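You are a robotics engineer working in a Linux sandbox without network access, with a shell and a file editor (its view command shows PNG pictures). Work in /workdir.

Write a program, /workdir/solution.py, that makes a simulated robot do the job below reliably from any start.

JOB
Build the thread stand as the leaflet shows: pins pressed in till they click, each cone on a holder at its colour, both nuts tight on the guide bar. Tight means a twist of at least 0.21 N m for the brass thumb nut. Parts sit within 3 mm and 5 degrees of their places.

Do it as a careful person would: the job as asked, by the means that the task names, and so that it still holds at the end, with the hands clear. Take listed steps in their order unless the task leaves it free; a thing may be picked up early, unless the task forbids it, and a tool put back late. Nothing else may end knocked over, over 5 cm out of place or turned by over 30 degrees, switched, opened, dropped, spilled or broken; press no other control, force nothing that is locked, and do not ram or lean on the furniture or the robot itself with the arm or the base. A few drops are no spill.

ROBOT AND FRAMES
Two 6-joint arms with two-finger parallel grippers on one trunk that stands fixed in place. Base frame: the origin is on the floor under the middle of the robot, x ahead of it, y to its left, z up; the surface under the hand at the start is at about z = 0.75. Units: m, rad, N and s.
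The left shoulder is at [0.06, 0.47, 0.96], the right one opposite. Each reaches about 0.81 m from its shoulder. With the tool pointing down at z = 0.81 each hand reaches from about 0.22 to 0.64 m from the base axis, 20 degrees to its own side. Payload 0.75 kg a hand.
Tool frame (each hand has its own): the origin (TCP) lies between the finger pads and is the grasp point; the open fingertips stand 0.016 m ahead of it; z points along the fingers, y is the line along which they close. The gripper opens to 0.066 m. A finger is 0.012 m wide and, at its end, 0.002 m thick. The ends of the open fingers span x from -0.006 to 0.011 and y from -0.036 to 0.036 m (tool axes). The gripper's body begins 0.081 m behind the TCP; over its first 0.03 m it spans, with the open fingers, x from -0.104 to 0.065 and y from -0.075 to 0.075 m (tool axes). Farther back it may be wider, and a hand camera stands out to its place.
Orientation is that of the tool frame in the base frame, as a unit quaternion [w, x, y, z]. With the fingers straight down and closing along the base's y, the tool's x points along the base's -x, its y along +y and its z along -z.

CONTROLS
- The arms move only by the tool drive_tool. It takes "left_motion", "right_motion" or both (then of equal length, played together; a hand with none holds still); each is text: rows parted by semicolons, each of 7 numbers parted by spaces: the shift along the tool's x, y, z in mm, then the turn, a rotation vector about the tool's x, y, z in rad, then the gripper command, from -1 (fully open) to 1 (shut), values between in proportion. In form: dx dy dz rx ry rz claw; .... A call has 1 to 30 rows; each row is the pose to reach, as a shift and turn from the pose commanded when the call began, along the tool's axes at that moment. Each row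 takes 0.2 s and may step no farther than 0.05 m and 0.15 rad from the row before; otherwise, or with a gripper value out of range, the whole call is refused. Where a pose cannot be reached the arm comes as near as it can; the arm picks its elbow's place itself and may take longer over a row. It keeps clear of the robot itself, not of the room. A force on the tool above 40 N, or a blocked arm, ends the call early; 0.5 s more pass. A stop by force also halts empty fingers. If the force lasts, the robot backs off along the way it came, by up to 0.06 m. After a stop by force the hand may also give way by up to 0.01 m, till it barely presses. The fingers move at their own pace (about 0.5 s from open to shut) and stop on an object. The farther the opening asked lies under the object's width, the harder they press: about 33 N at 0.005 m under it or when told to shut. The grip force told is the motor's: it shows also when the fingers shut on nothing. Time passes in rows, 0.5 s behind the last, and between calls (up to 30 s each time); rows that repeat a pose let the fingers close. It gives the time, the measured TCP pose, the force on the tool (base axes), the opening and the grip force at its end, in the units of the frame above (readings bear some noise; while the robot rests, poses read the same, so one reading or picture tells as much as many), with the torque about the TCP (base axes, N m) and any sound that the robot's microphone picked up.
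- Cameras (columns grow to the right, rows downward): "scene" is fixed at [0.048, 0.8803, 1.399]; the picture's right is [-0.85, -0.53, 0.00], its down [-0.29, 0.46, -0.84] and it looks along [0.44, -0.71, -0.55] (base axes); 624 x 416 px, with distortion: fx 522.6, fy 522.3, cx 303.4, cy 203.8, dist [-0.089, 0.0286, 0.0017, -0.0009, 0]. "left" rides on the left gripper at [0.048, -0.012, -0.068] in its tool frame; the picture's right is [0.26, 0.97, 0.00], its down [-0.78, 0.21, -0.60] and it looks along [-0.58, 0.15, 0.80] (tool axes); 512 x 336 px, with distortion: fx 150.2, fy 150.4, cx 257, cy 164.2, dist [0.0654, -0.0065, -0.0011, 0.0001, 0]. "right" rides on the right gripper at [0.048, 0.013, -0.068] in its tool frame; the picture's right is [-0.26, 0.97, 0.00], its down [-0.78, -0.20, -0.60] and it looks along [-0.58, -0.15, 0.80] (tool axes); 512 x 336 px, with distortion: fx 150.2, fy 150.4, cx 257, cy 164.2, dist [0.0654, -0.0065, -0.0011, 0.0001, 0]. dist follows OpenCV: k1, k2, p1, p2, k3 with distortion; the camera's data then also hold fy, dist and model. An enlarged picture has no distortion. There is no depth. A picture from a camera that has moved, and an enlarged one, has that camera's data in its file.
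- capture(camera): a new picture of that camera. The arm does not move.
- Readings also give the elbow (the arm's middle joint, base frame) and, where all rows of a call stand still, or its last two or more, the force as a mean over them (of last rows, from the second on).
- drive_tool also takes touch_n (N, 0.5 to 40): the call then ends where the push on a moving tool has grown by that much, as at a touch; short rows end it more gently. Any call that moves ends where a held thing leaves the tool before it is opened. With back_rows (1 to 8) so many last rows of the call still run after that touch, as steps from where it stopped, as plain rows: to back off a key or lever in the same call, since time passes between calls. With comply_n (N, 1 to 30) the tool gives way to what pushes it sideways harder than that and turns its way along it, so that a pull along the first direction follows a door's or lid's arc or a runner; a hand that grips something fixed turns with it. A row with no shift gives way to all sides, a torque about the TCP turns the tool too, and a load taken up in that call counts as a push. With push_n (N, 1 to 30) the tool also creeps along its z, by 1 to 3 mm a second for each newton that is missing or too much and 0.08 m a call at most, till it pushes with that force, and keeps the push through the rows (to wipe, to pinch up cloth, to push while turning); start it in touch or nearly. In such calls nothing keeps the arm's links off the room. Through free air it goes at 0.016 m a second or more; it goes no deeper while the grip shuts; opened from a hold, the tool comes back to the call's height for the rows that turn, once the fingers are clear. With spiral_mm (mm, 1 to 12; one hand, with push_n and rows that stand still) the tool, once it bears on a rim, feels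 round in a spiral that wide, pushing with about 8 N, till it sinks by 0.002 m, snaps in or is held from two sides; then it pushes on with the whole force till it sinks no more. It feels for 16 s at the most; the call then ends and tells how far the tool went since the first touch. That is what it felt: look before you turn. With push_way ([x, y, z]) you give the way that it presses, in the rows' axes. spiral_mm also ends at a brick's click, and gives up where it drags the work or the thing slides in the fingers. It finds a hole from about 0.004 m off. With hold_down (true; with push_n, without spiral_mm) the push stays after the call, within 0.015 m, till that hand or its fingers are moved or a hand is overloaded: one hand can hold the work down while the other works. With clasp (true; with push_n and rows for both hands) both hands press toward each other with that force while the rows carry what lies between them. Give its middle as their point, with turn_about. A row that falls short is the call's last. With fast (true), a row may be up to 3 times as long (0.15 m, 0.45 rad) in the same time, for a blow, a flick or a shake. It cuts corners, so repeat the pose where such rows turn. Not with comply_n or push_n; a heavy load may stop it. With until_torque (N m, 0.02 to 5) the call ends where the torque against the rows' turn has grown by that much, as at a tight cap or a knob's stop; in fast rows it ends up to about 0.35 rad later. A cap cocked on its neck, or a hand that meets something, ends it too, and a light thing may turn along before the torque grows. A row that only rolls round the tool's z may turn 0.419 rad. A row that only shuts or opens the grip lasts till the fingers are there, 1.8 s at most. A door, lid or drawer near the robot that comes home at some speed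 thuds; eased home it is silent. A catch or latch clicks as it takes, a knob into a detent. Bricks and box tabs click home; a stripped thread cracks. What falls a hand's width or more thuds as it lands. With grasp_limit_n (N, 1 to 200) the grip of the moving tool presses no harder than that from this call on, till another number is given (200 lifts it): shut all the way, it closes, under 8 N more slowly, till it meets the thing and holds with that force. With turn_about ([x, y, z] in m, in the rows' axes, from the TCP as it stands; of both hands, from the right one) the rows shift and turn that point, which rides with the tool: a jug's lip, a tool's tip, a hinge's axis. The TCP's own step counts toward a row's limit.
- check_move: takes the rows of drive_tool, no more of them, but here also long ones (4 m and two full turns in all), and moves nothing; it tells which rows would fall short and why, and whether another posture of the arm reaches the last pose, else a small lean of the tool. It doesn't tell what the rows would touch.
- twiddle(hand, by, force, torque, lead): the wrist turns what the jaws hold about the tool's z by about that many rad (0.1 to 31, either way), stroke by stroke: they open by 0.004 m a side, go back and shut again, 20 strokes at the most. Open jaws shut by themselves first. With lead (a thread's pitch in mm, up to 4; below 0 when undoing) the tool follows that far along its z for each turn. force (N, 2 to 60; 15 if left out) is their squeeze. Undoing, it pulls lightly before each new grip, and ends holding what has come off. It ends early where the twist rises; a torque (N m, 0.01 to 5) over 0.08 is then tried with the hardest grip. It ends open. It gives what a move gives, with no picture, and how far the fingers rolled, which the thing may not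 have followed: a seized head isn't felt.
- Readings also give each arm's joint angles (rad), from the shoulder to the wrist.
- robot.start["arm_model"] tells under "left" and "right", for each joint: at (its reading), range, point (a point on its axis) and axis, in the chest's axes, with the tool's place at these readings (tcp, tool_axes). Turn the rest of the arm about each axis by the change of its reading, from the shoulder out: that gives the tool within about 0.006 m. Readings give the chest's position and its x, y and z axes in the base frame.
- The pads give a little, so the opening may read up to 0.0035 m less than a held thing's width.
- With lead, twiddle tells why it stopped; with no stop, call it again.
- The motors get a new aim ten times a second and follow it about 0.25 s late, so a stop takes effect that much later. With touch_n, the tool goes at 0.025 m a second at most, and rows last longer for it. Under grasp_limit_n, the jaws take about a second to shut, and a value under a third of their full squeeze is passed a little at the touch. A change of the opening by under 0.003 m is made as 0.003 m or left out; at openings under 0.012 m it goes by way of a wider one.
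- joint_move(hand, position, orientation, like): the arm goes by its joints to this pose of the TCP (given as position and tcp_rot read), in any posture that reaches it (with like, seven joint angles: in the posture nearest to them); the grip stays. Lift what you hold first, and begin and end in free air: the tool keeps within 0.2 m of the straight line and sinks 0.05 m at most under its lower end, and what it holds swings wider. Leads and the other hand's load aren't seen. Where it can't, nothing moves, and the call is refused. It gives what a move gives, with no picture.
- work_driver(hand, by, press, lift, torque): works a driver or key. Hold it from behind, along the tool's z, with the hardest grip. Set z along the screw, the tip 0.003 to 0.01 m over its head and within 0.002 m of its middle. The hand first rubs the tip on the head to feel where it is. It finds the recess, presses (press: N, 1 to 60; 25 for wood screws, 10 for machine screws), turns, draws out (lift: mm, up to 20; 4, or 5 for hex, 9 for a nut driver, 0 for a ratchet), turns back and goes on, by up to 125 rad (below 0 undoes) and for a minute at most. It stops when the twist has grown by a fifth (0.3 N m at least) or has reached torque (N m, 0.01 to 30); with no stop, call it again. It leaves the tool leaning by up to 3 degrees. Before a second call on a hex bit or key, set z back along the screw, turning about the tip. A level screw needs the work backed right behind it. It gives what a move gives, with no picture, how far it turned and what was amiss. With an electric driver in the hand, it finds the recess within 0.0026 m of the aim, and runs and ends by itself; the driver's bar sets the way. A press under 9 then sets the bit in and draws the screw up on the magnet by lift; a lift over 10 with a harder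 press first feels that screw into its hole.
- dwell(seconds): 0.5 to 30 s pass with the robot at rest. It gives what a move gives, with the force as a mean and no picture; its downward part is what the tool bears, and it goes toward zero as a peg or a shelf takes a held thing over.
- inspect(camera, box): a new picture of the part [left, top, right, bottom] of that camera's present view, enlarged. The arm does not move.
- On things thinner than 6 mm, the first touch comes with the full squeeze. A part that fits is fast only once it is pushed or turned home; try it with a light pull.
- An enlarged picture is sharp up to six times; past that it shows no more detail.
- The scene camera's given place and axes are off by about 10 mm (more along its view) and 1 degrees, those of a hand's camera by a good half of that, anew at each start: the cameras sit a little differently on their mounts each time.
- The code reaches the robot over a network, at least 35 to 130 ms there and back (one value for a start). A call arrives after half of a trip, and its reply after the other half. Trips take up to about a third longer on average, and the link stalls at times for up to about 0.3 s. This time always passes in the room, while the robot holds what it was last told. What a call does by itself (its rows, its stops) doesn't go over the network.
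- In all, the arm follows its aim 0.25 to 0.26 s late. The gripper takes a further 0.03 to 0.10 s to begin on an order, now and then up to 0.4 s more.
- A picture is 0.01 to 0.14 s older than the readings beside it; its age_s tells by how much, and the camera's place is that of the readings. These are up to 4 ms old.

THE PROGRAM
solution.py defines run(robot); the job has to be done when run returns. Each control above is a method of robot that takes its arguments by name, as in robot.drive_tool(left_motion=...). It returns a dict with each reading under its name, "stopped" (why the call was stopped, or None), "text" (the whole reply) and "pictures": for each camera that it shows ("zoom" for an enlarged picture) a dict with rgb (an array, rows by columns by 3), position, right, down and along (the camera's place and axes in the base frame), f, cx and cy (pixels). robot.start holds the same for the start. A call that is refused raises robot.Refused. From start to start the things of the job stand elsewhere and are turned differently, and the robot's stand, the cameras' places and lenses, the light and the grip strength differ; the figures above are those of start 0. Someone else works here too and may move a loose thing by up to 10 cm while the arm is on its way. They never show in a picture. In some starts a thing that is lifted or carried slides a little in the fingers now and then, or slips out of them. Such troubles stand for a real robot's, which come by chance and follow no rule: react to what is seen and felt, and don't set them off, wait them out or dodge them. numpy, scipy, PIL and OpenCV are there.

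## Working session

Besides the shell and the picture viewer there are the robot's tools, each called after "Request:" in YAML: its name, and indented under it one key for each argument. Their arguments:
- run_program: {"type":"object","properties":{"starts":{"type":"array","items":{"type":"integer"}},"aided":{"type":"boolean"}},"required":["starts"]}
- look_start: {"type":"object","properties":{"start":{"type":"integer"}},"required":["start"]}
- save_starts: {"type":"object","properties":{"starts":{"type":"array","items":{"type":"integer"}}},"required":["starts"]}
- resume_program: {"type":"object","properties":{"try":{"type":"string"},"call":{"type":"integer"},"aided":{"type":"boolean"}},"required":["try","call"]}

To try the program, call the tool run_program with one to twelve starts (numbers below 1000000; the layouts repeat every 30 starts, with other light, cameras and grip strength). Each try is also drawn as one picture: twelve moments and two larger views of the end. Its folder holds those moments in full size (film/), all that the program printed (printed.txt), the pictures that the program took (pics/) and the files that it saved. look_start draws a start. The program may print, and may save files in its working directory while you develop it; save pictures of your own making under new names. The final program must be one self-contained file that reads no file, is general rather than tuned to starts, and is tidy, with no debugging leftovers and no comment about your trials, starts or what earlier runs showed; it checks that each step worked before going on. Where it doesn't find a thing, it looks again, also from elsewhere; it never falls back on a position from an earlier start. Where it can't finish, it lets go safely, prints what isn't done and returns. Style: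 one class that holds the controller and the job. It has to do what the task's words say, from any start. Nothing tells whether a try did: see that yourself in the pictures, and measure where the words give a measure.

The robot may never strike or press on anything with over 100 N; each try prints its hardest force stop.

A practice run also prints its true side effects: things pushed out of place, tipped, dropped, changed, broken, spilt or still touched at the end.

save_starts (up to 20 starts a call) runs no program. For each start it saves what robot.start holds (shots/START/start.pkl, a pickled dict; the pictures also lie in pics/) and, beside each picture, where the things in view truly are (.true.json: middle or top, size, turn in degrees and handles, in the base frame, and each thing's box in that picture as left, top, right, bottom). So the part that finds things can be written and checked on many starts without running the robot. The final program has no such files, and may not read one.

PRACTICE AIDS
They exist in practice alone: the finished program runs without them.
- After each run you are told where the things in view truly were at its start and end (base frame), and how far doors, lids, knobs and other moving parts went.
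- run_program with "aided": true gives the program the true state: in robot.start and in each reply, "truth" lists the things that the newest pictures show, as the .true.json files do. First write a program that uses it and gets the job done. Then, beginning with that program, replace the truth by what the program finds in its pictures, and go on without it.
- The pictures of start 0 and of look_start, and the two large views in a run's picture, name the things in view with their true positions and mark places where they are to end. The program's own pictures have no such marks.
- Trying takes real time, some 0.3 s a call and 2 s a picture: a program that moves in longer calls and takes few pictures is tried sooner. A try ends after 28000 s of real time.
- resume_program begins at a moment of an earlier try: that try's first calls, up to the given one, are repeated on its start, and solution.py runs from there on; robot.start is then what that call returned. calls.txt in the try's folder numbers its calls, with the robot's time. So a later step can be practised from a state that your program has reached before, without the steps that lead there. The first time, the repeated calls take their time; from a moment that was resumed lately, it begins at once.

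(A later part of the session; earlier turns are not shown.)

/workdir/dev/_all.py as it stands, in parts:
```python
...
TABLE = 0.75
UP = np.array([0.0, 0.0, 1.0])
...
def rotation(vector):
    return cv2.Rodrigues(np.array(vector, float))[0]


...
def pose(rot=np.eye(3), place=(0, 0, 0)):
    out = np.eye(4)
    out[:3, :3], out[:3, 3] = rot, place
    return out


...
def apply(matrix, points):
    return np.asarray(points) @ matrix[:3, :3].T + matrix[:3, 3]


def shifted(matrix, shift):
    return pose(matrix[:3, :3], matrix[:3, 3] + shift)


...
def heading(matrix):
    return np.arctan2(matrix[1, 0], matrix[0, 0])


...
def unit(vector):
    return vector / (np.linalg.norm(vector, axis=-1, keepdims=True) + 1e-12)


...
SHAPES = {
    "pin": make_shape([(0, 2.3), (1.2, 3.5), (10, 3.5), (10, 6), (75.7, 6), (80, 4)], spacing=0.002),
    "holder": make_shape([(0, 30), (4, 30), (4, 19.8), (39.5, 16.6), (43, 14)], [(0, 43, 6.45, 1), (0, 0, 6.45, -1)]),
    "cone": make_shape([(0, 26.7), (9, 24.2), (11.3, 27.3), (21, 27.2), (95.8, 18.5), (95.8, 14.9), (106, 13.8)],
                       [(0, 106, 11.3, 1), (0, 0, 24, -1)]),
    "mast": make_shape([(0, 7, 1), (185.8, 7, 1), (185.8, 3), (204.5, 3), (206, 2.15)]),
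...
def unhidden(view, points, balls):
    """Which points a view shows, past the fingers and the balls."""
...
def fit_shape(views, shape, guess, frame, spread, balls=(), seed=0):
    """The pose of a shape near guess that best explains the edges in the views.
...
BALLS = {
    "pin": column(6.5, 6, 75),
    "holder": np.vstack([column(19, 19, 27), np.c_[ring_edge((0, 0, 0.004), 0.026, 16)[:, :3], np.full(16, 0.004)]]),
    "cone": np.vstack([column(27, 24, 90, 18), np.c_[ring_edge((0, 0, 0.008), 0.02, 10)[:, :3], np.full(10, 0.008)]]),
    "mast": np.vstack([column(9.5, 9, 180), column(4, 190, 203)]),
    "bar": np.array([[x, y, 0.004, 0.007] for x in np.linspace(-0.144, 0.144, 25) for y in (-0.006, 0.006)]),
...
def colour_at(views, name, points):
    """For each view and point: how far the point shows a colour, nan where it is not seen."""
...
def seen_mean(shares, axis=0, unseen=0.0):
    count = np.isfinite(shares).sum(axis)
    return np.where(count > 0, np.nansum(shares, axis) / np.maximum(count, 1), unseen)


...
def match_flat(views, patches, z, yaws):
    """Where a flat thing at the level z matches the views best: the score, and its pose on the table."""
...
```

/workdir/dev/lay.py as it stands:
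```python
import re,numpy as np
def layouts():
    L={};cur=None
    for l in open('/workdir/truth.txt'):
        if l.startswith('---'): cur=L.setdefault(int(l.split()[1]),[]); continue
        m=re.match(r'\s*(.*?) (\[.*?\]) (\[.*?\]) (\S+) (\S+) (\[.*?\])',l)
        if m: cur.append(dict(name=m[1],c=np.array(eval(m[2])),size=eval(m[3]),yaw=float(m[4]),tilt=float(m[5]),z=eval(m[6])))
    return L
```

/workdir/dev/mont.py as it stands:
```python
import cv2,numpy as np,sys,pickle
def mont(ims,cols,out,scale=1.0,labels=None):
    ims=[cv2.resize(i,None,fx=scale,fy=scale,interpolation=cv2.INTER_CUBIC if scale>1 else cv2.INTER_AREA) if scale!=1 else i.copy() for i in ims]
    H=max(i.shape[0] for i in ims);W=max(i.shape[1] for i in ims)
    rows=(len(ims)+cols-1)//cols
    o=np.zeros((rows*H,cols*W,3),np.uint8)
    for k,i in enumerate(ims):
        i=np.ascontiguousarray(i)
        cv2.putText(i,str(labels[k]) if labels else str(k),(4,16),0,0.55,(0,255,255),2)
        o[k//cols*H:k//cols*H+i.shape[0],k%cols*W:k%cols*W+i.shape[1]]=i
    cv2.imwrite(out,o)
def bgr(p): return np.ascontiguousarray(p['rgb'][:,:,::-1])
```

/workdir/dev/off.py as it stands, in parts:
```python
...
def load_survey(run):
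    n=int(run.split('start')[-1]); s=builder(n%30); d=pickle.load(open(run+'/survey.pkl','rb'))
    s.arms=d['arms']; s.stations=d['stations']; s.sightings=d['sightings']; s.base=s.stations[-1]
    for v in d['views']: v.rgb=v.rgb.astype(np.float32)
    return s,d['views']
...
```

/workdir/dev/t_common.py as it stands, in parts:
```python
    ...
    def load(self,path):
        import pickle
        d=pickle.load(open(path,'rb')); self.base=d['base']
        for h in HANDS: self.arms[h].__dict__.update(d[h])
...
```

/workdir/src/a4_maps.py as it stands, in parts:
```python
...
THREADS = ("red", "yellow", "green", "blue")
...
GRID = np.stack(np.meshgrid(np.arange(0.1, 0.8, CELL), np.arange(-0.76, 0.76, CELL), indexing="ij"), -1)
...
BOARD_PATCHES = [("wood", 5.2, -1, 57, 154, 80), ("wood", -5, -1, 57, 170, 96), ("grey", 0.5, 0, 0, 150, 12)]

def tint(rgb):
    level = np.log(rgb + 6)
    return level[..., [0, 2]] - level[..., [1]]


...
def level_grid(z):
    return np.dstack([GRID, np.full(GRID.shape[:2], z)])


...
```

View /workdir/v/a.png

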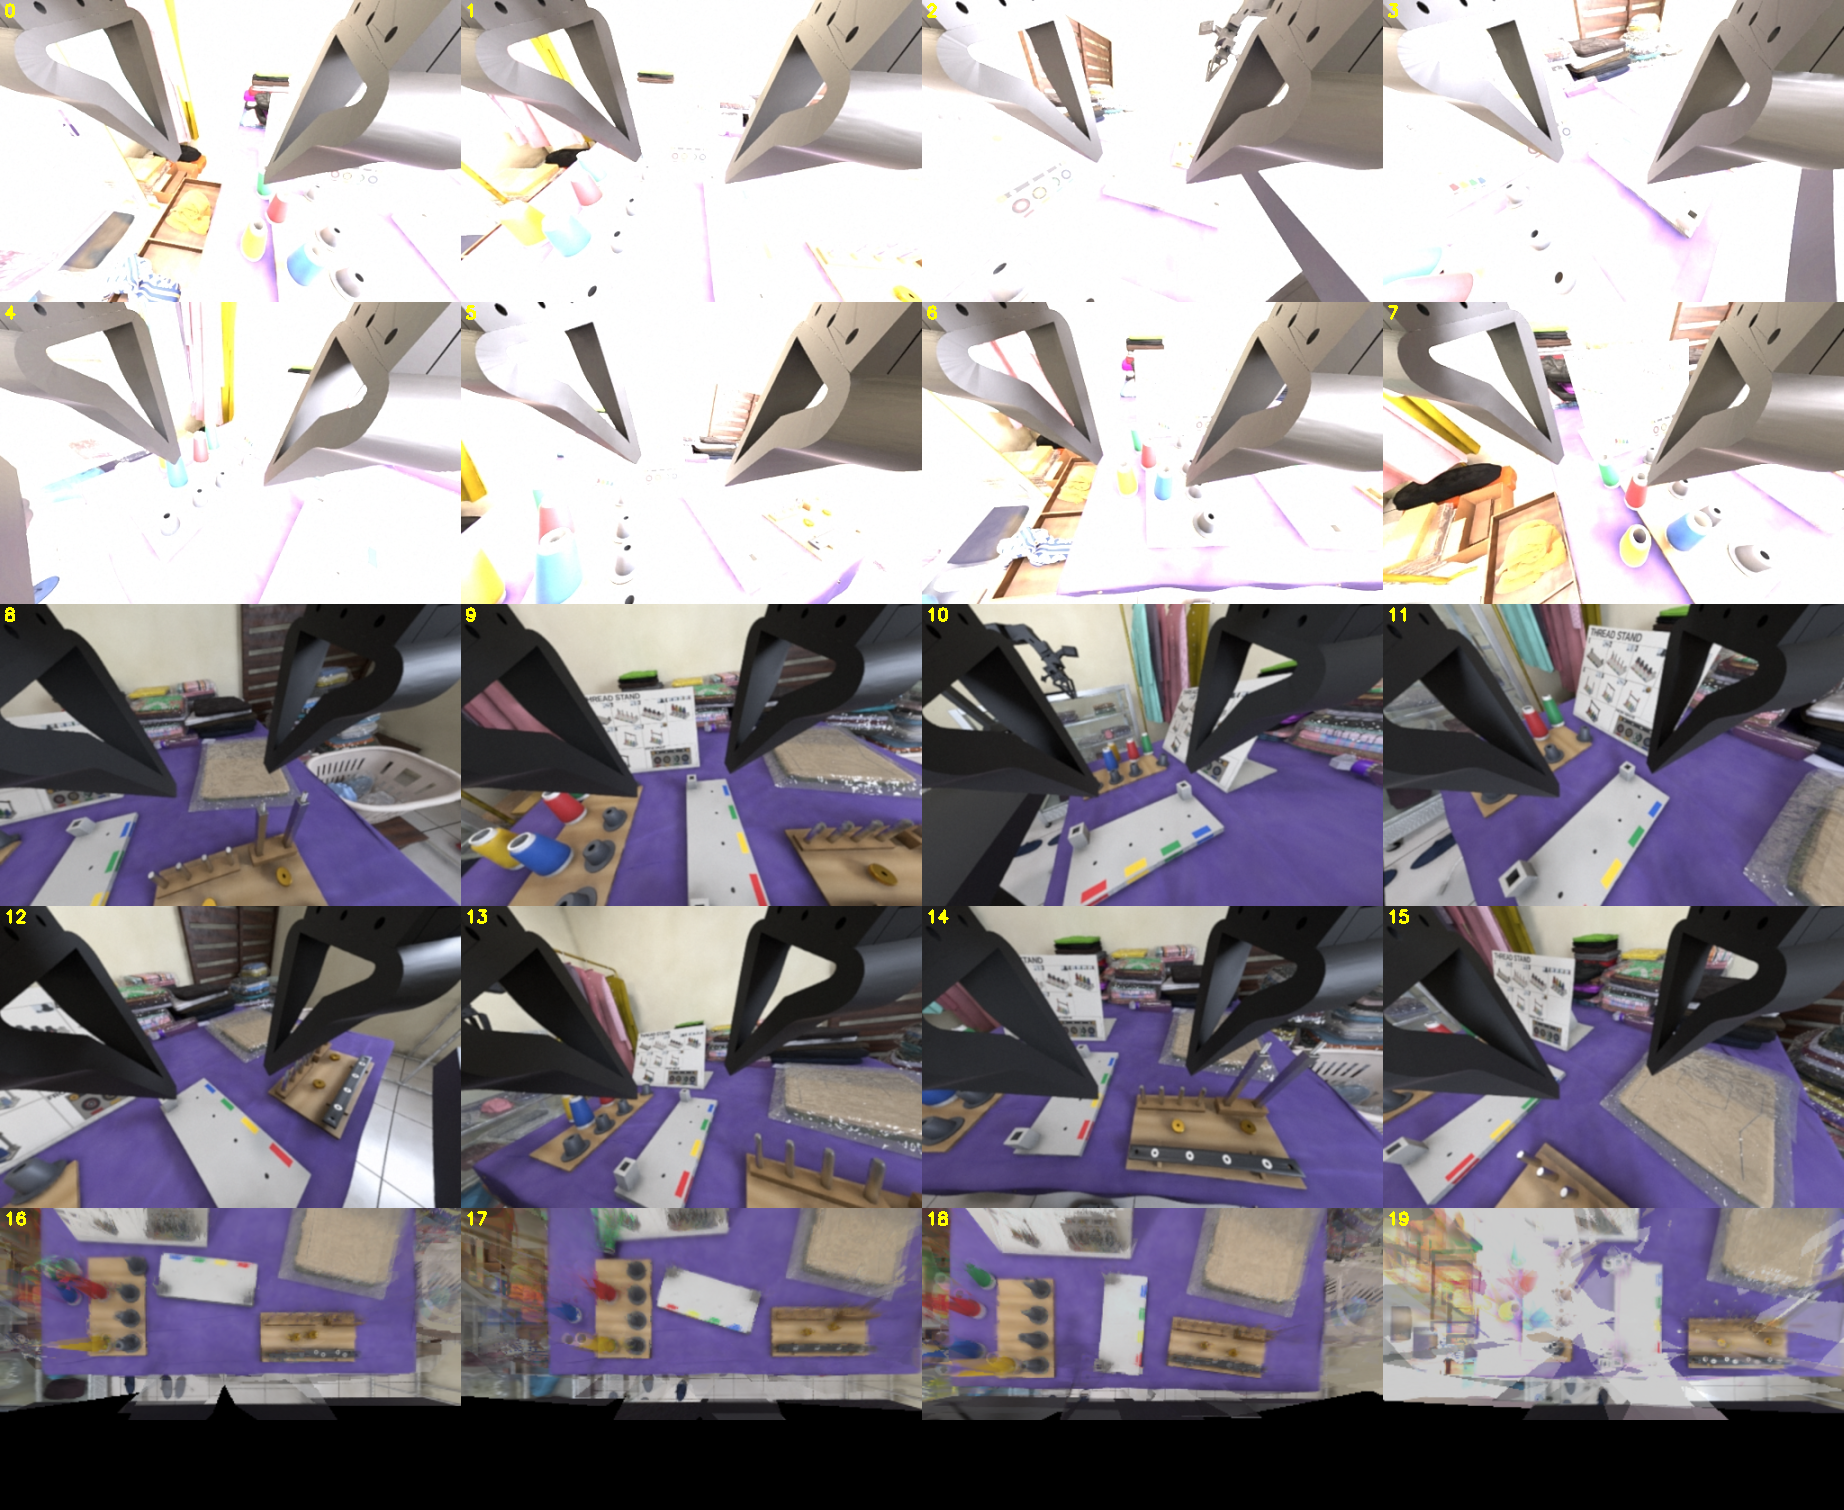

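```bash
cd /workdir && ls runs/035_start14/pics | head -8; cat runs/035_start14/pics/00*left.json | head -c 1500; python3 - <<'E'
import pickle,numpy as np,cv2,glob,sys
sys.path.insert(0,'dev'); from mont import mont
for n in range(30):
    s=pickle.load(open(f'shots/{n}/start.pkl','rb'))
    print(n,[(int(p['rgb'].mean()),int(np.median(p['rgb'])),round(float((p['rgb'].min(2)>250).mean()),2)) for p in s['pictures'].values()],end=' | ' if n%2==0 else '\n')
s=pickle.load(open(f'shots/14/start.pkl','rb'))
F=sorted(glob.glob('runs/035_start14/pics/*.png'))[:5]; print(F)
mont([np.ascontiguousarray(p['rgb'][:,:,::-1]) for p in s['pictures'].values()]+[cv2.imread(f) for f in F],4,'v/a.png',0.6)
E
```

```text
000_left.json
000_left.png
000_right.json
000_right.png
000_scene.json
000_scene.png
004_left.json
004_left.png
{"position": [0.229, 0.0703, 1.1481], "right": [-0.2523, 0.9675, 0.0157], "down": [0.782, 0.1944, 0.5922], "along": [0.5699, 0.1616, -0.8056], "f": 150.2, "cx": 257.0, "cy": 164.2, "fy": 150.4, "dist": [0.0654, -0.0065, -0.0011, 0.0001, 0], "model": "radial", "age_s": 0.046}{"position": [0.3032, 0.4137, 1.1291], "right": [-0.1497, 0.9861, -0.0725], "down": [0.5833, 0.1472, 0.7989], "along": [0.7984, 0.0773, -0.5972], "f": 150.2, "cx": 257.0, "cy": 164.2, "fy": 150.4, "dist": [0.0654, -0.0065, -0.0011, 0.0001, 0], "model": "radial", "age_s": 0.052}{"position": [0.2827, 0.0479, 1.1091], "right": [0.0273, 0.9968, -0.0744], "down": [0.6017, 0.0431, 0.7976], "along": [0.7983, -0.0666, -0.5986], "f": 150.2, "cx": 257.0, "cy": 164.2, "fy": 150.4, "dist": [0.0654, -0.0065, -0.0011, 0.0001, 0], "model": "radial", "age_s": 0.049}{"position": [0.4496, 0.2256, 1.0467], "right": [0.9672, 0.2208, -0.126], "down": [0.2076, -0.3994, 0.893], "along": [0.1468, -0.8898, -0.4322], "f":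 150.2, "cx": 257.0, "cy": 164.2, "fy": 150.4, "dist": [0.0654, -0.0065, -0.0011, 0.0001, 0], "model": "radial", "age_s": 0.023}0 [(112, 99, 0.0), (88, 79, 0.0), (117, 111, 0.01)] | 1 [(117, 111, 0.0), (86, 73, 0.0), (93, 79, 0.0)]
2 [(102, 94, 0.0), (103, 99, 0.0), (93, 85, 0.0)] | 3 [(118, 104, 0.0), (83, 74, 0.0), (104, 93, 0.0)]
4 [(105, 92, 0.0), (100, 91, 0.0), (86, 75, 0.0)] | 5 [(139, 123, 0.01), (107, 91, 0.04), (118, 110, 0.0)]
6 [(102, 88, 0.0), (76, 66, 0.0), (99, 90, 0.0)] | 7 [(103, 83, 0.0), (100, 92, 0.0), (95, 78, 0.0)]
8 [(116, 112, 0.0), (109, 106, 0.0), (98, 85, 0.0)] | 9 [(100, 92, 0.0), (85, 74, 0.0), (88, 80, 0.0)]
10 [(116, 100, 0.01), (98, 90, 0.0), (102, 88, 0.0)] | 11 [(100, 87, 0.0), (111, 95, 0.03), (111, 100, 0.0)]
12 [(107, 100, 0.0), (93, 86, 0.0), (87, 75, 0.0)] | 13 [(109, 95, 0.0), (101, 93, 0.0), (77, 67, 0.0)]
14 [(116, 108, 0.01), (104, 93, 0.01), (229, 254, 0.59)] | 15 [(95, 84, 0.0), (104, 94, 0.0), (92, 84, 0.0)]
16 [(114, 107, 0.0), (110, 110, 0.0), (104, 98, 0.0)] | 17 [(94, 81, 0.0), (77, 68, 0.0), (90, 83, 0.0)]
18 [(99, 83, 0.0), (88, 78, 0.0), (83, 68, 0.0)] | 19 [(112, 103, 0.0), (112, 101, 0.04), (107, 100, 0.0)]
20 [(108, 99, 0.0), (91, 77, 0.0), (99, 89, 0.0)] | 21 [(104, 92, 0.0), (86, 77, 0.0), (89, 82, 0.0)]
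22 [(99, 88, 0.0), (91, 86, 0.0), (87, 83, 0.0)] | 23 [(102, 91, 0.0), (86, 79, 0.0), (89, 81, 0.0)]
24 [(119, 110, 0.0), (134, 128, 0.05), (117, 104, 0.07)] | 25 [(103, 87, 0.0), (110, 101, 0.02), (138, 130, 0.12)]
26 [(98, 88, 0.0), (89, 76, 0.0), (117, 112, 0.0)] | 27 [(108, 93, 0.0), (96, 87, 0.0), (122, 108, 0.05)]
28 [(101, 95, 0.0), (76, 69, 0.0), (85, 79, 0.0)] | 29 [(104, 90, 0.0), (79, 70, 0.0), (102, 93, 0.0)]
['runs/035_start14/pics/000_left.png', 'runs/035_start14/pics/000_right.png', 'runs/035_start14/pics/000_scene.png', 'runs/035_start14/pics/004_left.png', 'runs/035_start14/pics/006_left.png']
```

View /workdir/v/a.png

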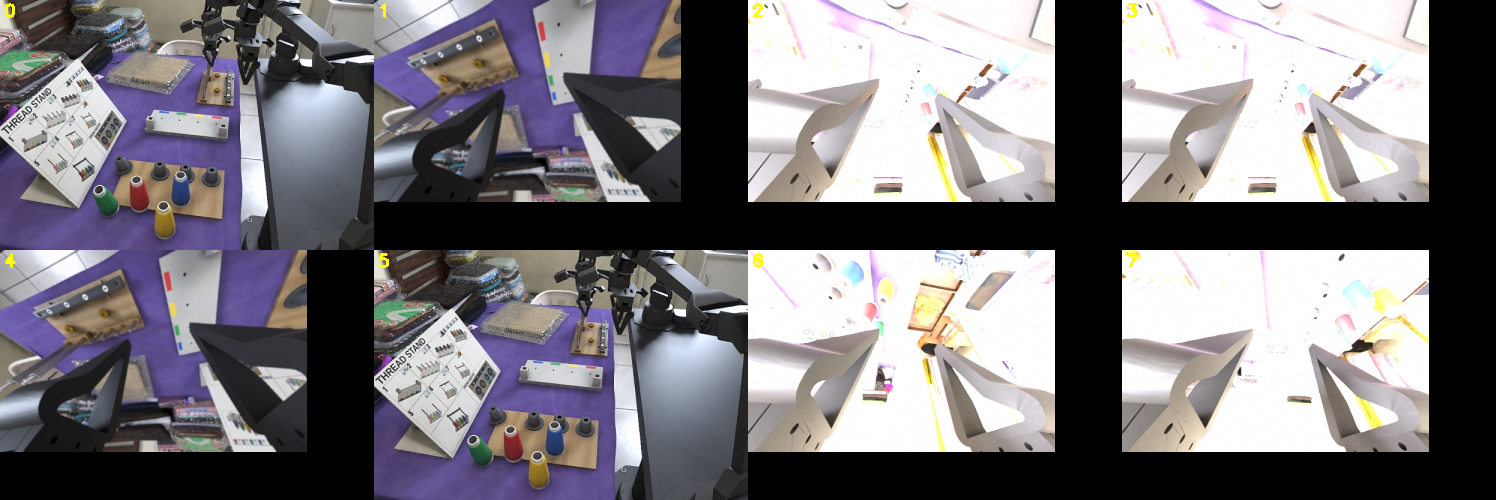

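Request:
save_starts:
  starts: [44,74,104,55,85,54,57,35,41,49]

```text
shots/44: start.pkl, pics/000_scene.true.json, pics/000_right.true.json, pics/000_left.true.json
shots/74: start.pkl, pics/000_scene.true.json, pics/000_right.true.json, pics/000_left.true.json
shots/104: start.pkl, pics/000_scene.true.json, pics/000_right.true.json, pics/000_left.true.json
shots/55: start.pkl, pics/000_scene.true.json, pics/000_right.true.json, pics/000_left.true.json
shots/85: start.pkl, pics/000_scene.true.json, pics/000_right.true.json, pics/000_left.true.json
shots/54: start.pkl, pics/000_scene.true.json, pics/000_right.true.json, pics/000_left.true.json
shots/57: start.pkl, pics/000_scene.true.json, pics/000_right.true.json, pics/000_left.true.json
shots/35: start.pkl, pics/000_scene.true.json, pics/000_right.true.json, pics/000_left.true.json
shots/41: start.pkl, pics/000_scene.true.json, pics/000_right.true.json, pics/000_left.true.json
shots/49: start.pkl, pics/000_scene.true.json, pics/000_right.true.json, pics/000_left.true.json
```

```bash
cd /workdir && python3 - <<'E'
import pickle,numpy as np
for n in (14,44,74,104,25,55,85,24,54,27,57,5,35,11,41,19,49):
    s=pickle.load(open(f'shots/{n}/start.pkl','rb'))
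    print(n,n%30,[(int(p['rgb'].mean()),round(float((p['rgb'].min(2)>250).mean()),2)) for p in s['pictures'].values()],s['left_position'],s['right_position'])
E
```

```text
14 14 [(116, 0.01), (104, 0.01), (229, 0.59)] [0.2764, 0.0831, 1.0805] [0.3756, -0.1806, 0.9992]
44 14 [(108, 0.0), (96, 0.0), (92, 0.0)] [0.2761, 0.0845, 1.054] [0.3213, -0.1457, 1.0315]
74 14 [(104, 0.0), (81, 0.0), (97, 0.0)] [0.2784, 0.0751, 1.0789] [0.3578, -0.2147, 1.042]
104 14 [(108, 0.0), (84, 0.0), (107, 0.0)] [0.3269, 0.1337, 1.0154] [0.3138, -0.1617, 1.0733]
25 25 [(103, 0.0), (110, 0.02), (138, 0.12)] [0.3881, 0.1515, 0.9664] [0.329, -0.1262, 0.9875]
55 25 [(104, 0.0), (84, 0.0), (107, 0.0)] [0.3744, 0.1843, 0.987] [0.3365, -0.1038, 1.0358]
85 25 [(94, 0.0), (78, 0.0), (114, 0.0)] [0.3803, 0.1703, 0.9946] [0.3253, -0.1357, 0.9921]
24 24 [(119, 0.0), (134, 0.05), (117, 0.07)] [0.3352, 0.1095, 0.9887] [0.3581, -0.2147, 1.0623]
54 24 [(97, 0.0), (80, 0.0), (98, 0.0)] [0.3308, 0.1226, 0.9886] [0.2659, -0.112, 1.0797]
27 27 [(108, 0.0), (96, 0.0), (122, 0.05)] [0.3124, 0.1647, 1.0823] [0.3138, -0.1623, 1.084]
57 27 [(97, 0.0), (107, 0.0), (97, 0.0)] [0.3359, 0.107, 0.9893] [0.2707, -0.0992, 1.0731]
5 5 [(139, 0.01), (107, 0.04), (118, 0.0)] [0.3419, 0.0827, 0.9646] [0.2612, -0.1233, 1.0845]
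35 5 [(100, 0.0), (94, 0.0), (108, 0.0)] [0.3405, 0.0911, 1.0307] [0.3188, -0.1515, 1.0219]
11 11 [(100, 0.0), (111, 0.03), (111, 0.0)] [0.2869, 0.3453, 1.0726] [0.2891, 0.008, 1.0401]
41 11 [(107, 0.0), (79, 0.0), (95, 0.0)] [0.362, 0.3548, 1.0275] [0.3522, -0.0212, 0.9956]
19 19 [(112, 0.0), (112, 0.04), (107, 0.0)] [0.4002, 0.2999, 1.0565] [0.2802, -0.0686, 1.056]
49 19 [(107, 0.01), (93, 0.0), (101, 0.0)] [0.3495, 0.2283, 1.0585] [0.3497, -0.0441, 0.9647]
```

```bash
cd /workdir && cat > dev/g5.py <<'E'
from off import *
import warnings; warnings.simplefilter('ignore')
LP=[("white",1.0,30,0,30,200),("grey",0.8,30,0,30,200),("cloth",-1,30,0,30,200),("white",-1,-12,0,12,200),("cloth",0.5,-12,0,12,200),("cloth",0.4,15,-225,15,20),("cloth",0.2,15,225,15,20)]
ims=[]
for n in (0,3,11,14):
    s,V=load_survey(f'runs/035_start{n}')
    if n==14: V=V[8:]
    sc,P=match_flat(V,LP,TABLE,np.radians(np.arange(-30,31,2))); print(n,sc,P[:2,3],np.degrees(heading(P)))
    best=[]
    for tilt in range(20,60,3):
      for dx in (-.02,-.015,-.01,-.005,0,.005,.01):
        g=np.stack(np.meshgrid(np.linspace(0.02,.2,60),np.linspace(-.15,.15,100),indexing='ij'),-1).reshape(-1,2)
        Q=apply(P@pose(rotation([0,np.radians(tilt),0]),(dx,0,0)),np.c_[0*g[:,0],g[:,1],g[:,0]])
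        best.append((np.nanmean(np.nanstd(colour_at(V,'white',Q),0)),tilt,dx))
    _,tilt,dx=min(best); print(sorted(best)[:3])
    g=np.stack(np.meshgrid(np.arange(0.35,-.03,-.001),np.arange(.28,-.28,-.001),indexing='ij'),-1); sh=g.shape[:2]; g=g.reshape(-1,2)
    Q=apply(P@pose(rotation([0,np.radians(tilt),0]),(dx,0,0)),np.c_[0*g[:,0],g[:,1],g[:,0]])
    ims.append(cv2.cvtColor((255*seen_mean(colour_at(V,'white',Q))).reshape(sh).astype(np.uint8),cv2.COLOR_GRAY2BGR))
mont(ims,4,'/workdir/v/a.png',0.8)
E
python3 dev/g5.py
```

```text
0 1.7306082 [0.676 0.276] -2.0
[(np.float64(0.03350118212357076), 29, 0), (np.float64(0.03476059883385429), 32, -0.005), (np.float64(0.03783826768587369), 29, -0.005)]
3 1.6305206 [0.7   0.068] 4.0
[(np.float64(0.036255763419427066), 29, 0), (np.float64(0.03626432011369929), 29, -0.005), (np.float64(0.03630500997191747), 32, -0.005)]
11 1.6905861 [0.636 0.268] -2.0
[(np.float64(0.03995814502315334), 29, 0), (np.float64(0.042693077094265536), 32, -0.005), (np.float64(0.042944525503874106), 26, 0.005)]
14 1.7149003 [0.688 0.12 ] 0.0
[(np.float64(0.02037947518628751), 29, 0.005), (np.float64(0.020586019896052566), 26, 0.005), (np.float64(0.021165534907343273), 26, 0.01)]
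```

View /workdir/v/a.png

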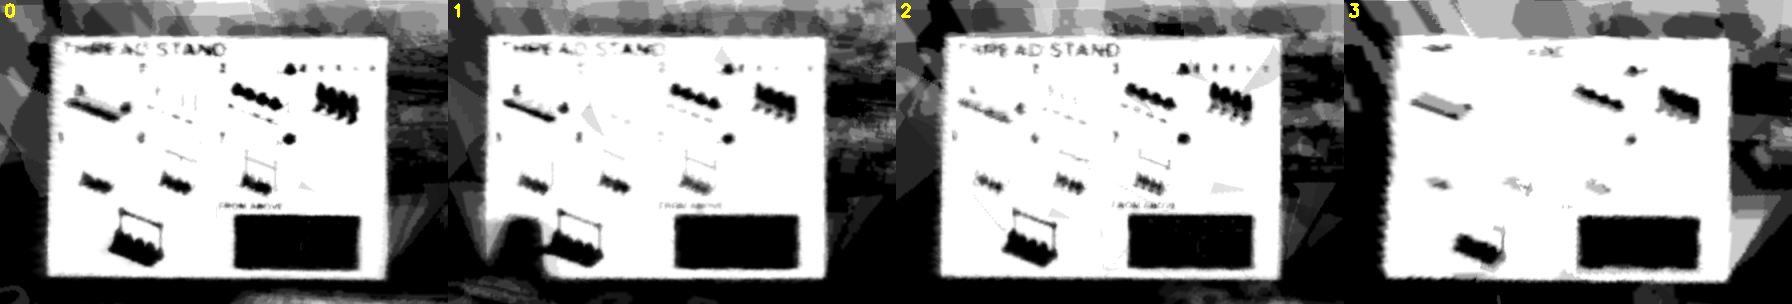

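```bash
cd /workdir && python3 - <<'E'
p='/workdir/src/a4_maps.py'; t=open(p).read()
t=t.replace('''

def tint(rgb):''','''LEAFLET_PATCHES = [("white", 1, 30, 0, 30, 210), ("grey", 0.8, 30, 0, 30, 210), ("cloth", -1, 30, 0, 30, 210),
                   ("white", -1, -12, 0, 12, 210), ("cloth", 0.5, -12, 0, 12, 210), ("cloth", 0.4, 15, -235, 15, 20)]

# Where the parts on the right-hand board are delivered, in mm in the board's frame.
DELIVERED = {"pin": [(x, 106, 10) for x in (-131, -86, -41, 4)], "mast": [(65, 106, 8), (129, 106, 8)],
             "bar": [(0, 0, 18)], "nut": [(-45, 53, 8), (15, 53, 8)]}

# The tilts from upright, in degrees, at which a part may rest.
RESTS = {"cone": (0, 96.7, 53), "holder": (0, 110, 180), "nut": (0, 90, 180), "pin": (90,), "mast": (0, 90)}


def tint(rgb):''')
t+='''

def resting(kind, tilt, yaw, middle=(0, 0), level=TABLE):
    """The pose of a part on a level, with its top tilted towards yaw and its middle over a point."""
    shape, rot = SHAPES[kind], rotation(UP * yaw) @ rotation([0, np.radians(tilt), 0])
    return pose(rot, [*(middle - rot[:2, 2] * shape.height / 2), level - (shape.grid @ rot[2]).min()])


def middle_of(kind, place):
    return apply(place, UP * SHAPES[kind].height / 2)


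def outline_scores(views, kind, colour, middles, axes):
    """How well a colour fills the outline of a part, and no more, for each of its middles and axes."""
    shape = SHAPES[kind]
    z = np.linspace(0.15, 0.85, 4) * shape.height
    radius, spine = np.interp(z, shape.z, shape.half_x)[:, None], axes[:, None] * (z - shape.height / 2)[:, None]
    total, weights = 0, 0.5
    for view in views:
        sight = middles - view.pose[:3, 3]
        side = unit(np.cross(axes, sight))[:, None]
        along, facing = np.cross(unit(sight), side[:, 0])[:, None], np.abs((unit(sight) * axes).sum(1))[:, None, None]
        ends = [[-1], [1]] * (axes[:, None] * shape.height / 2 + along * (facing * radius[[0, -1]] + 0.007))
        points = [spine + side * offset for offset in (0.65 * radius, -0.65 * radius, radius + 0.007, -radius - 0.007)]
        shares = colour_at([view], colour, middles[:, None] + np.hstack([*points, ends]))[0]
        weight = np.isfinite(shares).mean(1) ** 4 * (0.35 / np.linalg.norm(sight, axis=1)) ** 2
        total = total + weight * (seen_mean(shares[:, :8], 1) - seen_mean(shares[:, 8:], 1))
        weights = weights + weight
    return total / weights


def search_part(views, kind, colour, zone):
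    """Scores and poses at which a part may rest within a zone of the GRID, the best first."""
    middles, places = [], []
    for tilt in RESTS[kind]:
        turns = [resting(kind, tilt, yaw, level=TABLE + 0.004) for yaw in np.arange(16 if tilt % 180 else 1) * np.pi / 8]
        spots = level_grid(middle_of(kind, turns[0])[2])[zone & (np.indices(zone.shape).sum(0) % 2 == 0)]
        shares = seen_mean(colour_at(views, colour, spots))
        for spot in spots[np.argsort(-shares)[:min((shares > 0.4).sum(), 2000 if len(turns) == 1 else 250)]]:
            middles += [spot] * len(turns)
            places += [shifted(turn, spot * [1, 1, 0]) for turn in turns]
    if not places:
        return []
    scores = outline_scores(views, kind, colour, np.array(middles), np.array(places)[:, :3, 2])
    return [(scores[k], places[k]) for k in np.argsort(-scores) if scores[k] > 0.2]
'''
open(p,'w').write(t)
E
cat > dev/g6.py <<'E'
from off import *
from lay import *
import time
L=layouts(); ims=[]
for run in sys.argv[1:]:
    s,V=load_survey(run); n=int(run.split('start')[-1]); T=L[n%30]; print('---',n)
    V=[v for v in V if any(x[0].arm.hand==v.arm.hand for x in s.sightings)]
    t=time.time()
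    sc,B=match_flat(V,BOARD_PATCHES,TABLE+0.008,np.radians(np.arange(0,360,6))); sc,B=match_flat(V,BOARD_PATCHES,TABLE+0.008,heading(B)+np.radians(np.arange(-4,4.1,1)))
    pins=[t for t in T if 'pin' in t['name']]
    print('board',round(sc,2),np.round(1000*(apply(B,np.array(DELIVERED['pin'])/1000)[[0,3],:2]-[pins[0]['c'][:2],pins[3]['c'][:2]])).tolist(),round(time.time()-t,1))
    cloth=colour_at(V,'cloth',level_grid(TABLE)); free=(np.nan_to_num(cloth)>0.7).sum(0)>=np.maximum(2,0.35*np.isfinite(cloth).sum(0))
    free=ndimage.binary_opening(free,iterations=2)
    zone=np.zeros(free.shape,np.uint8); cv2.fillConvexPoly(zone,cv2.convexHull(np.argwhere(free)[:,::-1].astype(np.int32)),1); zone=zone>0
    ims.append(cv2.cvtColor((free*155+zone*100).astype(np.uint8)[::-1,::-1].copy(),cv2.COLOR_GRAY2BGR))
    for kind,col in [('cone',c) for c in THREADS]+[('holder','grey'),('nut','yellow')]:
        t=time.time(); F=search_part(V,kind,col,zone); out=[]
        for sc,P in F:
            m=middle_of(kind,P)
            if all(np.linalg.norm(m[:2]-middle_of(kind,Q)[:2])>0.045 for _,Q in out): out.append((sc,P))
            if len(out)>={'cone':2,'holder':6,'nut':3}[kind]: break
        tr=[u['c'] for u in T if kind in u['name'].split()[-1] and (kind!='cone' or col in u['name'])] or list(apply(B,np.array(DELIVERED['nut'])/1000))
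        print(kind,col,round(time.time()-t,1),[(round(float(sc),2),int(np.degrees(np.arccos(P[2,2]))+.5),int(1000*min(np.linalg.norm((middle_of(kind,P)-c)[:2]) for c in tr))) for sc,P in out])
mont(ims,4,'/workdir/v/a.png',1)
E
python3 dev/g6.py runs/035_start{0,3,11,14}
```

```text
--- 0
board 1.38 [[3.0, 3.0], [4.0, 3.0]] 1.6
cone red 0.5 [(0.8, 0, 8), (0.27, 97, 47)]
cone yellow 0.4 [(0.79, 0, 7), (0.44, 97, 46)]
cone green 0.2 [(0.48, 53, 25), (0.29, 97, 31)]
cone blue 0.3 [(0.65, 0, 14), (0.34, 97, 31)]
holder grey 0.6 [(0.69, 110, 536), (0.69, 180, 371), (0.65, 110, 585), (0.65, 0, 110), (0.58, 0, 501), (0.57, 0, 10)]
nut yellow 0.3 [(0.78, 90, 3), (0.71, 90, 9), (0.5, 90, 611)]
--- 3
board 1.38 [[3.0, -1.0], [3.0, -1.0]] 1.5
cone red 0.4 [(0.83, 0, 0), (0.31, 97, 44)]
cone yellow 0.4 [(0.71, 0, 6), (0.37, 97, 47)]
cone green 0.4 [(0.67, 53, 4), (0.35, 53, 49)]
cone blue 0.4 [(0.63, 0, 2), (0.39, 53, 190)]
holder grey 0.6 [(0.7, 110, 567), (0.67, 110, 628), (0.66, 180, 119), (0.62, 110, 743), (0.6, 180, 375), (0.6, 0, 1)]
nut yellow 0.3 [(0.83, 90, 4), (0.78, 90, 31), (0.47, 90, 367)]
--- 11
board 1.34 [[-3.0, -1.0], [-2.0, -1.0]] 1.5
cone red 0.5 [(0.73, 0, 13), (0.44, 97, 38)]
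cone yellow 0.5 [(0.76, 0, 11), (0.48, 97, 40)]
cone green 0.4 [(0.67, 0, 12), (0.39, 97, 40)]
cone blue 0.5 [(0.59, 53, 14), (0.49, 97, 33)]
holder grey 0.6 [(0.67, 110, 543), (0.63, 180, 216), (0.59, 180, 628), (0.59, 0, 9), (0.57, 0, 8), (0.55, 0, 11)]
nut yellow 0.4 [(0.7, 90, 28), (0.69, 90, 6), (0.44, 90, 649)]
--- 14
board 1.38 [[-8.0, 3.0], [-6.0, 3.0]] 1.0
cone red 0.3 [(0.5, 0, 10), (0.35, 97, 43)]
cone yellow 0.2 [(0.43, 53, 6), (0.31, 97, 47)]
cone green 0.3 [(0.52, 53, 34), (0.47, 53, 19)]
cone blue 0.3 [(0.69, 0, 8), (0.5, 97, 44)]
holder grey 0.3 [(0.61, 110, 556), (0.61, 0, 445), (0.58, 110, 22), (0.57, 180, 569), (0.57, 0, 15), (0.55, 0, 13)]
nut yellow 0.1 [(0.81, 90, 3), (0.78, 90, 85), (0.54, 180, 225)]
```

View /workdir/v/a.png

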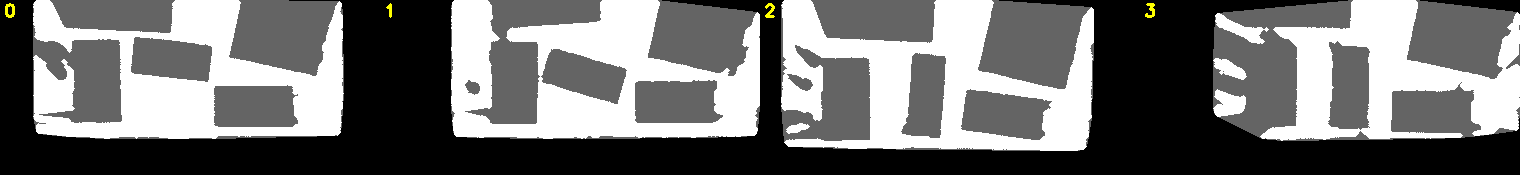

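```bash
cd /workdir && cat > dev/g6.py <<'E'
from off import *
from lay import *
import time
L=layouts(); ims=[]
for run in sys.argv[1:]:
    s,V=load_survey(run); n=int(run.split('start')[-1]); T=L[n%30]; print('---',n)
    V=[v for v in V if any(x[0].arm.hand==v.arm.hand for x in s.sightings)]
    sc,B=match_flat(V,BOARD_PATCHES,TABLE+0.008,np.radians(np.arange(0,360,6))); sc,B=match_flat(V,BOARD_PATCHES,TABLE+0.008,heading(B)+np.radians(np.arange(-4,4.1,1)))
    cloth=colour_at(V,'cloth',level_grid(TABLE)); free=(np.nan_to_num(cloth)>0.7).sum(0)>=np.maximum(2,0.35*np.isfinite(cloth).sum(0))
    free=ndimage.binary_opening(free,iterations=2)
    zone=np.zeros(free.shape,np.uint8); cv2.fillConvexPoly(zone,cv2.convexHull(np.argwhere(free)[:,::-1].astype(np.int32)),1); zone=zone>0
    for kind,col in [('cone',c) for c in THREADS]+[('holder','grey')]:
        t=time.time(); F=search_part(V,kind,col,zone); out=[]
        for sc,P in F:
            m=middle_of(kind,P)
            if all(np.linalg.norm(m[:2]-middle_of(kind,Q)[:2])>0.045 or Q[:3,2]@P[:3,2]<0.75 for _,Q in out): out.append((sc,P))
            if len(out)>={'cone':4,'holder':24}[kind]: break
        tr=[u['c'] for u in T if kind in u['name'].split()[-1] and (kind!='cone' or col in u['name'])]; R=[]
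        for sc,P in out:
            m=middle_of(kind,P); W=sorted([v for v in V if unhidden(v,apply(P,BALLS[kind][:,:3]),()).all()],key=lambda v:np.linalg.norm(v.pose[:3,3]-m))[:2]
            tl=0.02 if abs(P[2,2])>0.9 else 0.12
            f=fit_shape(W,SHAPES[kind],P,pose(place=m),(.006,.006,.004,tl,tl,tl))
            sc2=outline_scores(W,kind,col,middle_of(kind,f.pose)[None],f.pose[None,:3,2])[0] if W else 0
            e=min((middle_of(kind,f.pose)-c for c in tr),key=np.linalg.norm)
            R.append((round(float(f.share),2),round(float(sc),2),round(float(sc2),2),int(np.degrees(np.arccos(f.pose[2,2]))+.5),np.round(e*1000).astype(int).tolist()))
        print(kind,col,round(time.time()-t,1),sorted(R)[::-1][:3 if kind=='cone' else 7])
E
python3 dev/g6.py runs/035_start{0,3,11}
```

```text
--- 0
cone red 0.9 [(0.77, 0.8, 0.51, 0, [1, 2, -3]), (0.44, 0.48, 0.26, 100, [4, 22, -34]), (0.4, 0.52, 0.63, 48, [-10, 4, -5])]
cone yellow 0.9 [(0.81, 0.79, 0.6, 1, [-1, 2, 1]), (0.42, 0.57, 0.38, 108, [-6, 18, -35]), (0.38, 0.57, 0.5, 61, [-6, -4, 0])]
cone green 0.6 [(0.58, 0.38, 0.52, 92, [-2, -1, 2]), (0.53, 0.48, 0.56, 46, [-20, -14, 33]), (0.49, 0.48, 0.3, 62, [-26, -18, 34])]
cone blue 0.7 [(0.81, 0.65, 0.54, 1, [0, 2, 1]), (0.56, 0.52, 0.62, 64, [-12, -2, 5]), (0.56, 0.46, 0.35, 97, [4, 4, -25])]
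holder grey 2.9 [(0.93, 0.53, 0.14, 0, [0, 2, 0]), (0.9, 0.55, 0.32, 0, [0, 2, 0]), (0.89, 0.57, 0.29, 0, [0, 3, 0]), (0.89, 0.55, 0.24, 0, [-1, 2, 0]), (0.63, 0.69, 0.66, 119, [-40, -529, -6]), (0.62, 0.66, -0.0, 116, [-34, -543, 2]), (0.61, 0.66, 0.21, 0, [-105, -353, 0])]
--- 3
cone red 0.9 [(0.82, 0.83, 0.57, 0, [6, 0, -3]), (0.43, 0.52, 0.58, 51, [-21, 3, -4]), (0.41, 0.56, 0.36, 56, [-23, -20, -7])]
cone yellow 0.8 [(0.68, 0.71, 0.59, 0, [2, -3, 1]), (0.49, 0.57, 0.49, 65, [-4, -27, -7]), (0.49, 0.51, 0.34, 97, [4, 28, -29])]
cone green 0.9 [(0.89, 0.67, 0.7, 52, [2, -1, 0]), (0.5, 0.5, 0.26, 47, [30, 2, 6]), (0.48, 0.53, 0.34, 0, [9, 3, 8])]
cone blue 0.8 [(0.75, 0.63, 0.46, 1, [3, -3, 2]), (0.42, 0.49, 0.61, 42, [-22, -7, 4]), (0.42, 0.43, 0.1, 96, [4, -20, -26])]
holder grey 2.9 [(0.94, 0.59, 0.26, 0, [3, -3, 0]), (0.93, 0.52, 0.18, 0, [2, -3, 1]), (0.91, 0.52, 0.42, 0, [4, -2, -1]), (0.89, 0.6, 0.31, 0, [3, -2, 0]), (0.58, 0.7, 0.61, 105, [-23, -566, -4]), (0.58, 0.58, 0.37, 114, [3, 3, -6]), (0.56, 0.67, 0.52, 110, [-38, -627, -4])]
--- 11
cone red 0.8 [(0.87, 0.73, 0.55, 0, [8, -2, 3]), (0.55, 0.57, 0.6, 98, [19, 8, -26]), (0.5, 0.54, 0.52, 104, [27, 20, -25])]
cone yellow 0.7 [(0.89, 0.76, 0.59, 0, [8, 3, -2]), (0.5, 0.55, 0.45, 89, [15, 16, -34]), (0.49, 0.58, 0.51, 38, [8, 10, -2])]
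cone green 0.7 [(0.85, 0.67, 0.58, 0, [9, -3, 0]), (0.55, 0.52, 0.51, 95, [25, 4, -27]), (0.46, 0.64, 0.6, 65, [5, -7, 6])]
cone blue 0.7 [(0.79, 0.58, 0.46, 1, [9, 0, 2]), (0.51, 0.54, 0.4, 84, [21, 31, -20]), (0.49, 0.52, 0.42, 93, [19, 24, -25])]
holder grey 2.4 [(0.94, 0.59, 0.32, 0, [6, 1, -2]), (0.94, 0.57, 0.19, 0, [6, -3, -1]), (0.93, 0.55, 0.1, 0, [6, -2, -1]), (0.88, 0.54, 0.24, 0, [6, 2, -2]), (0.62, 0.55, 0.05, 116, [154, 20, 1]), (0.59, 0.54, 0.39, 106, [6, 5, -5]), (0.57, 0.61, 0.64, 106, [-10, -545, -4])]
```

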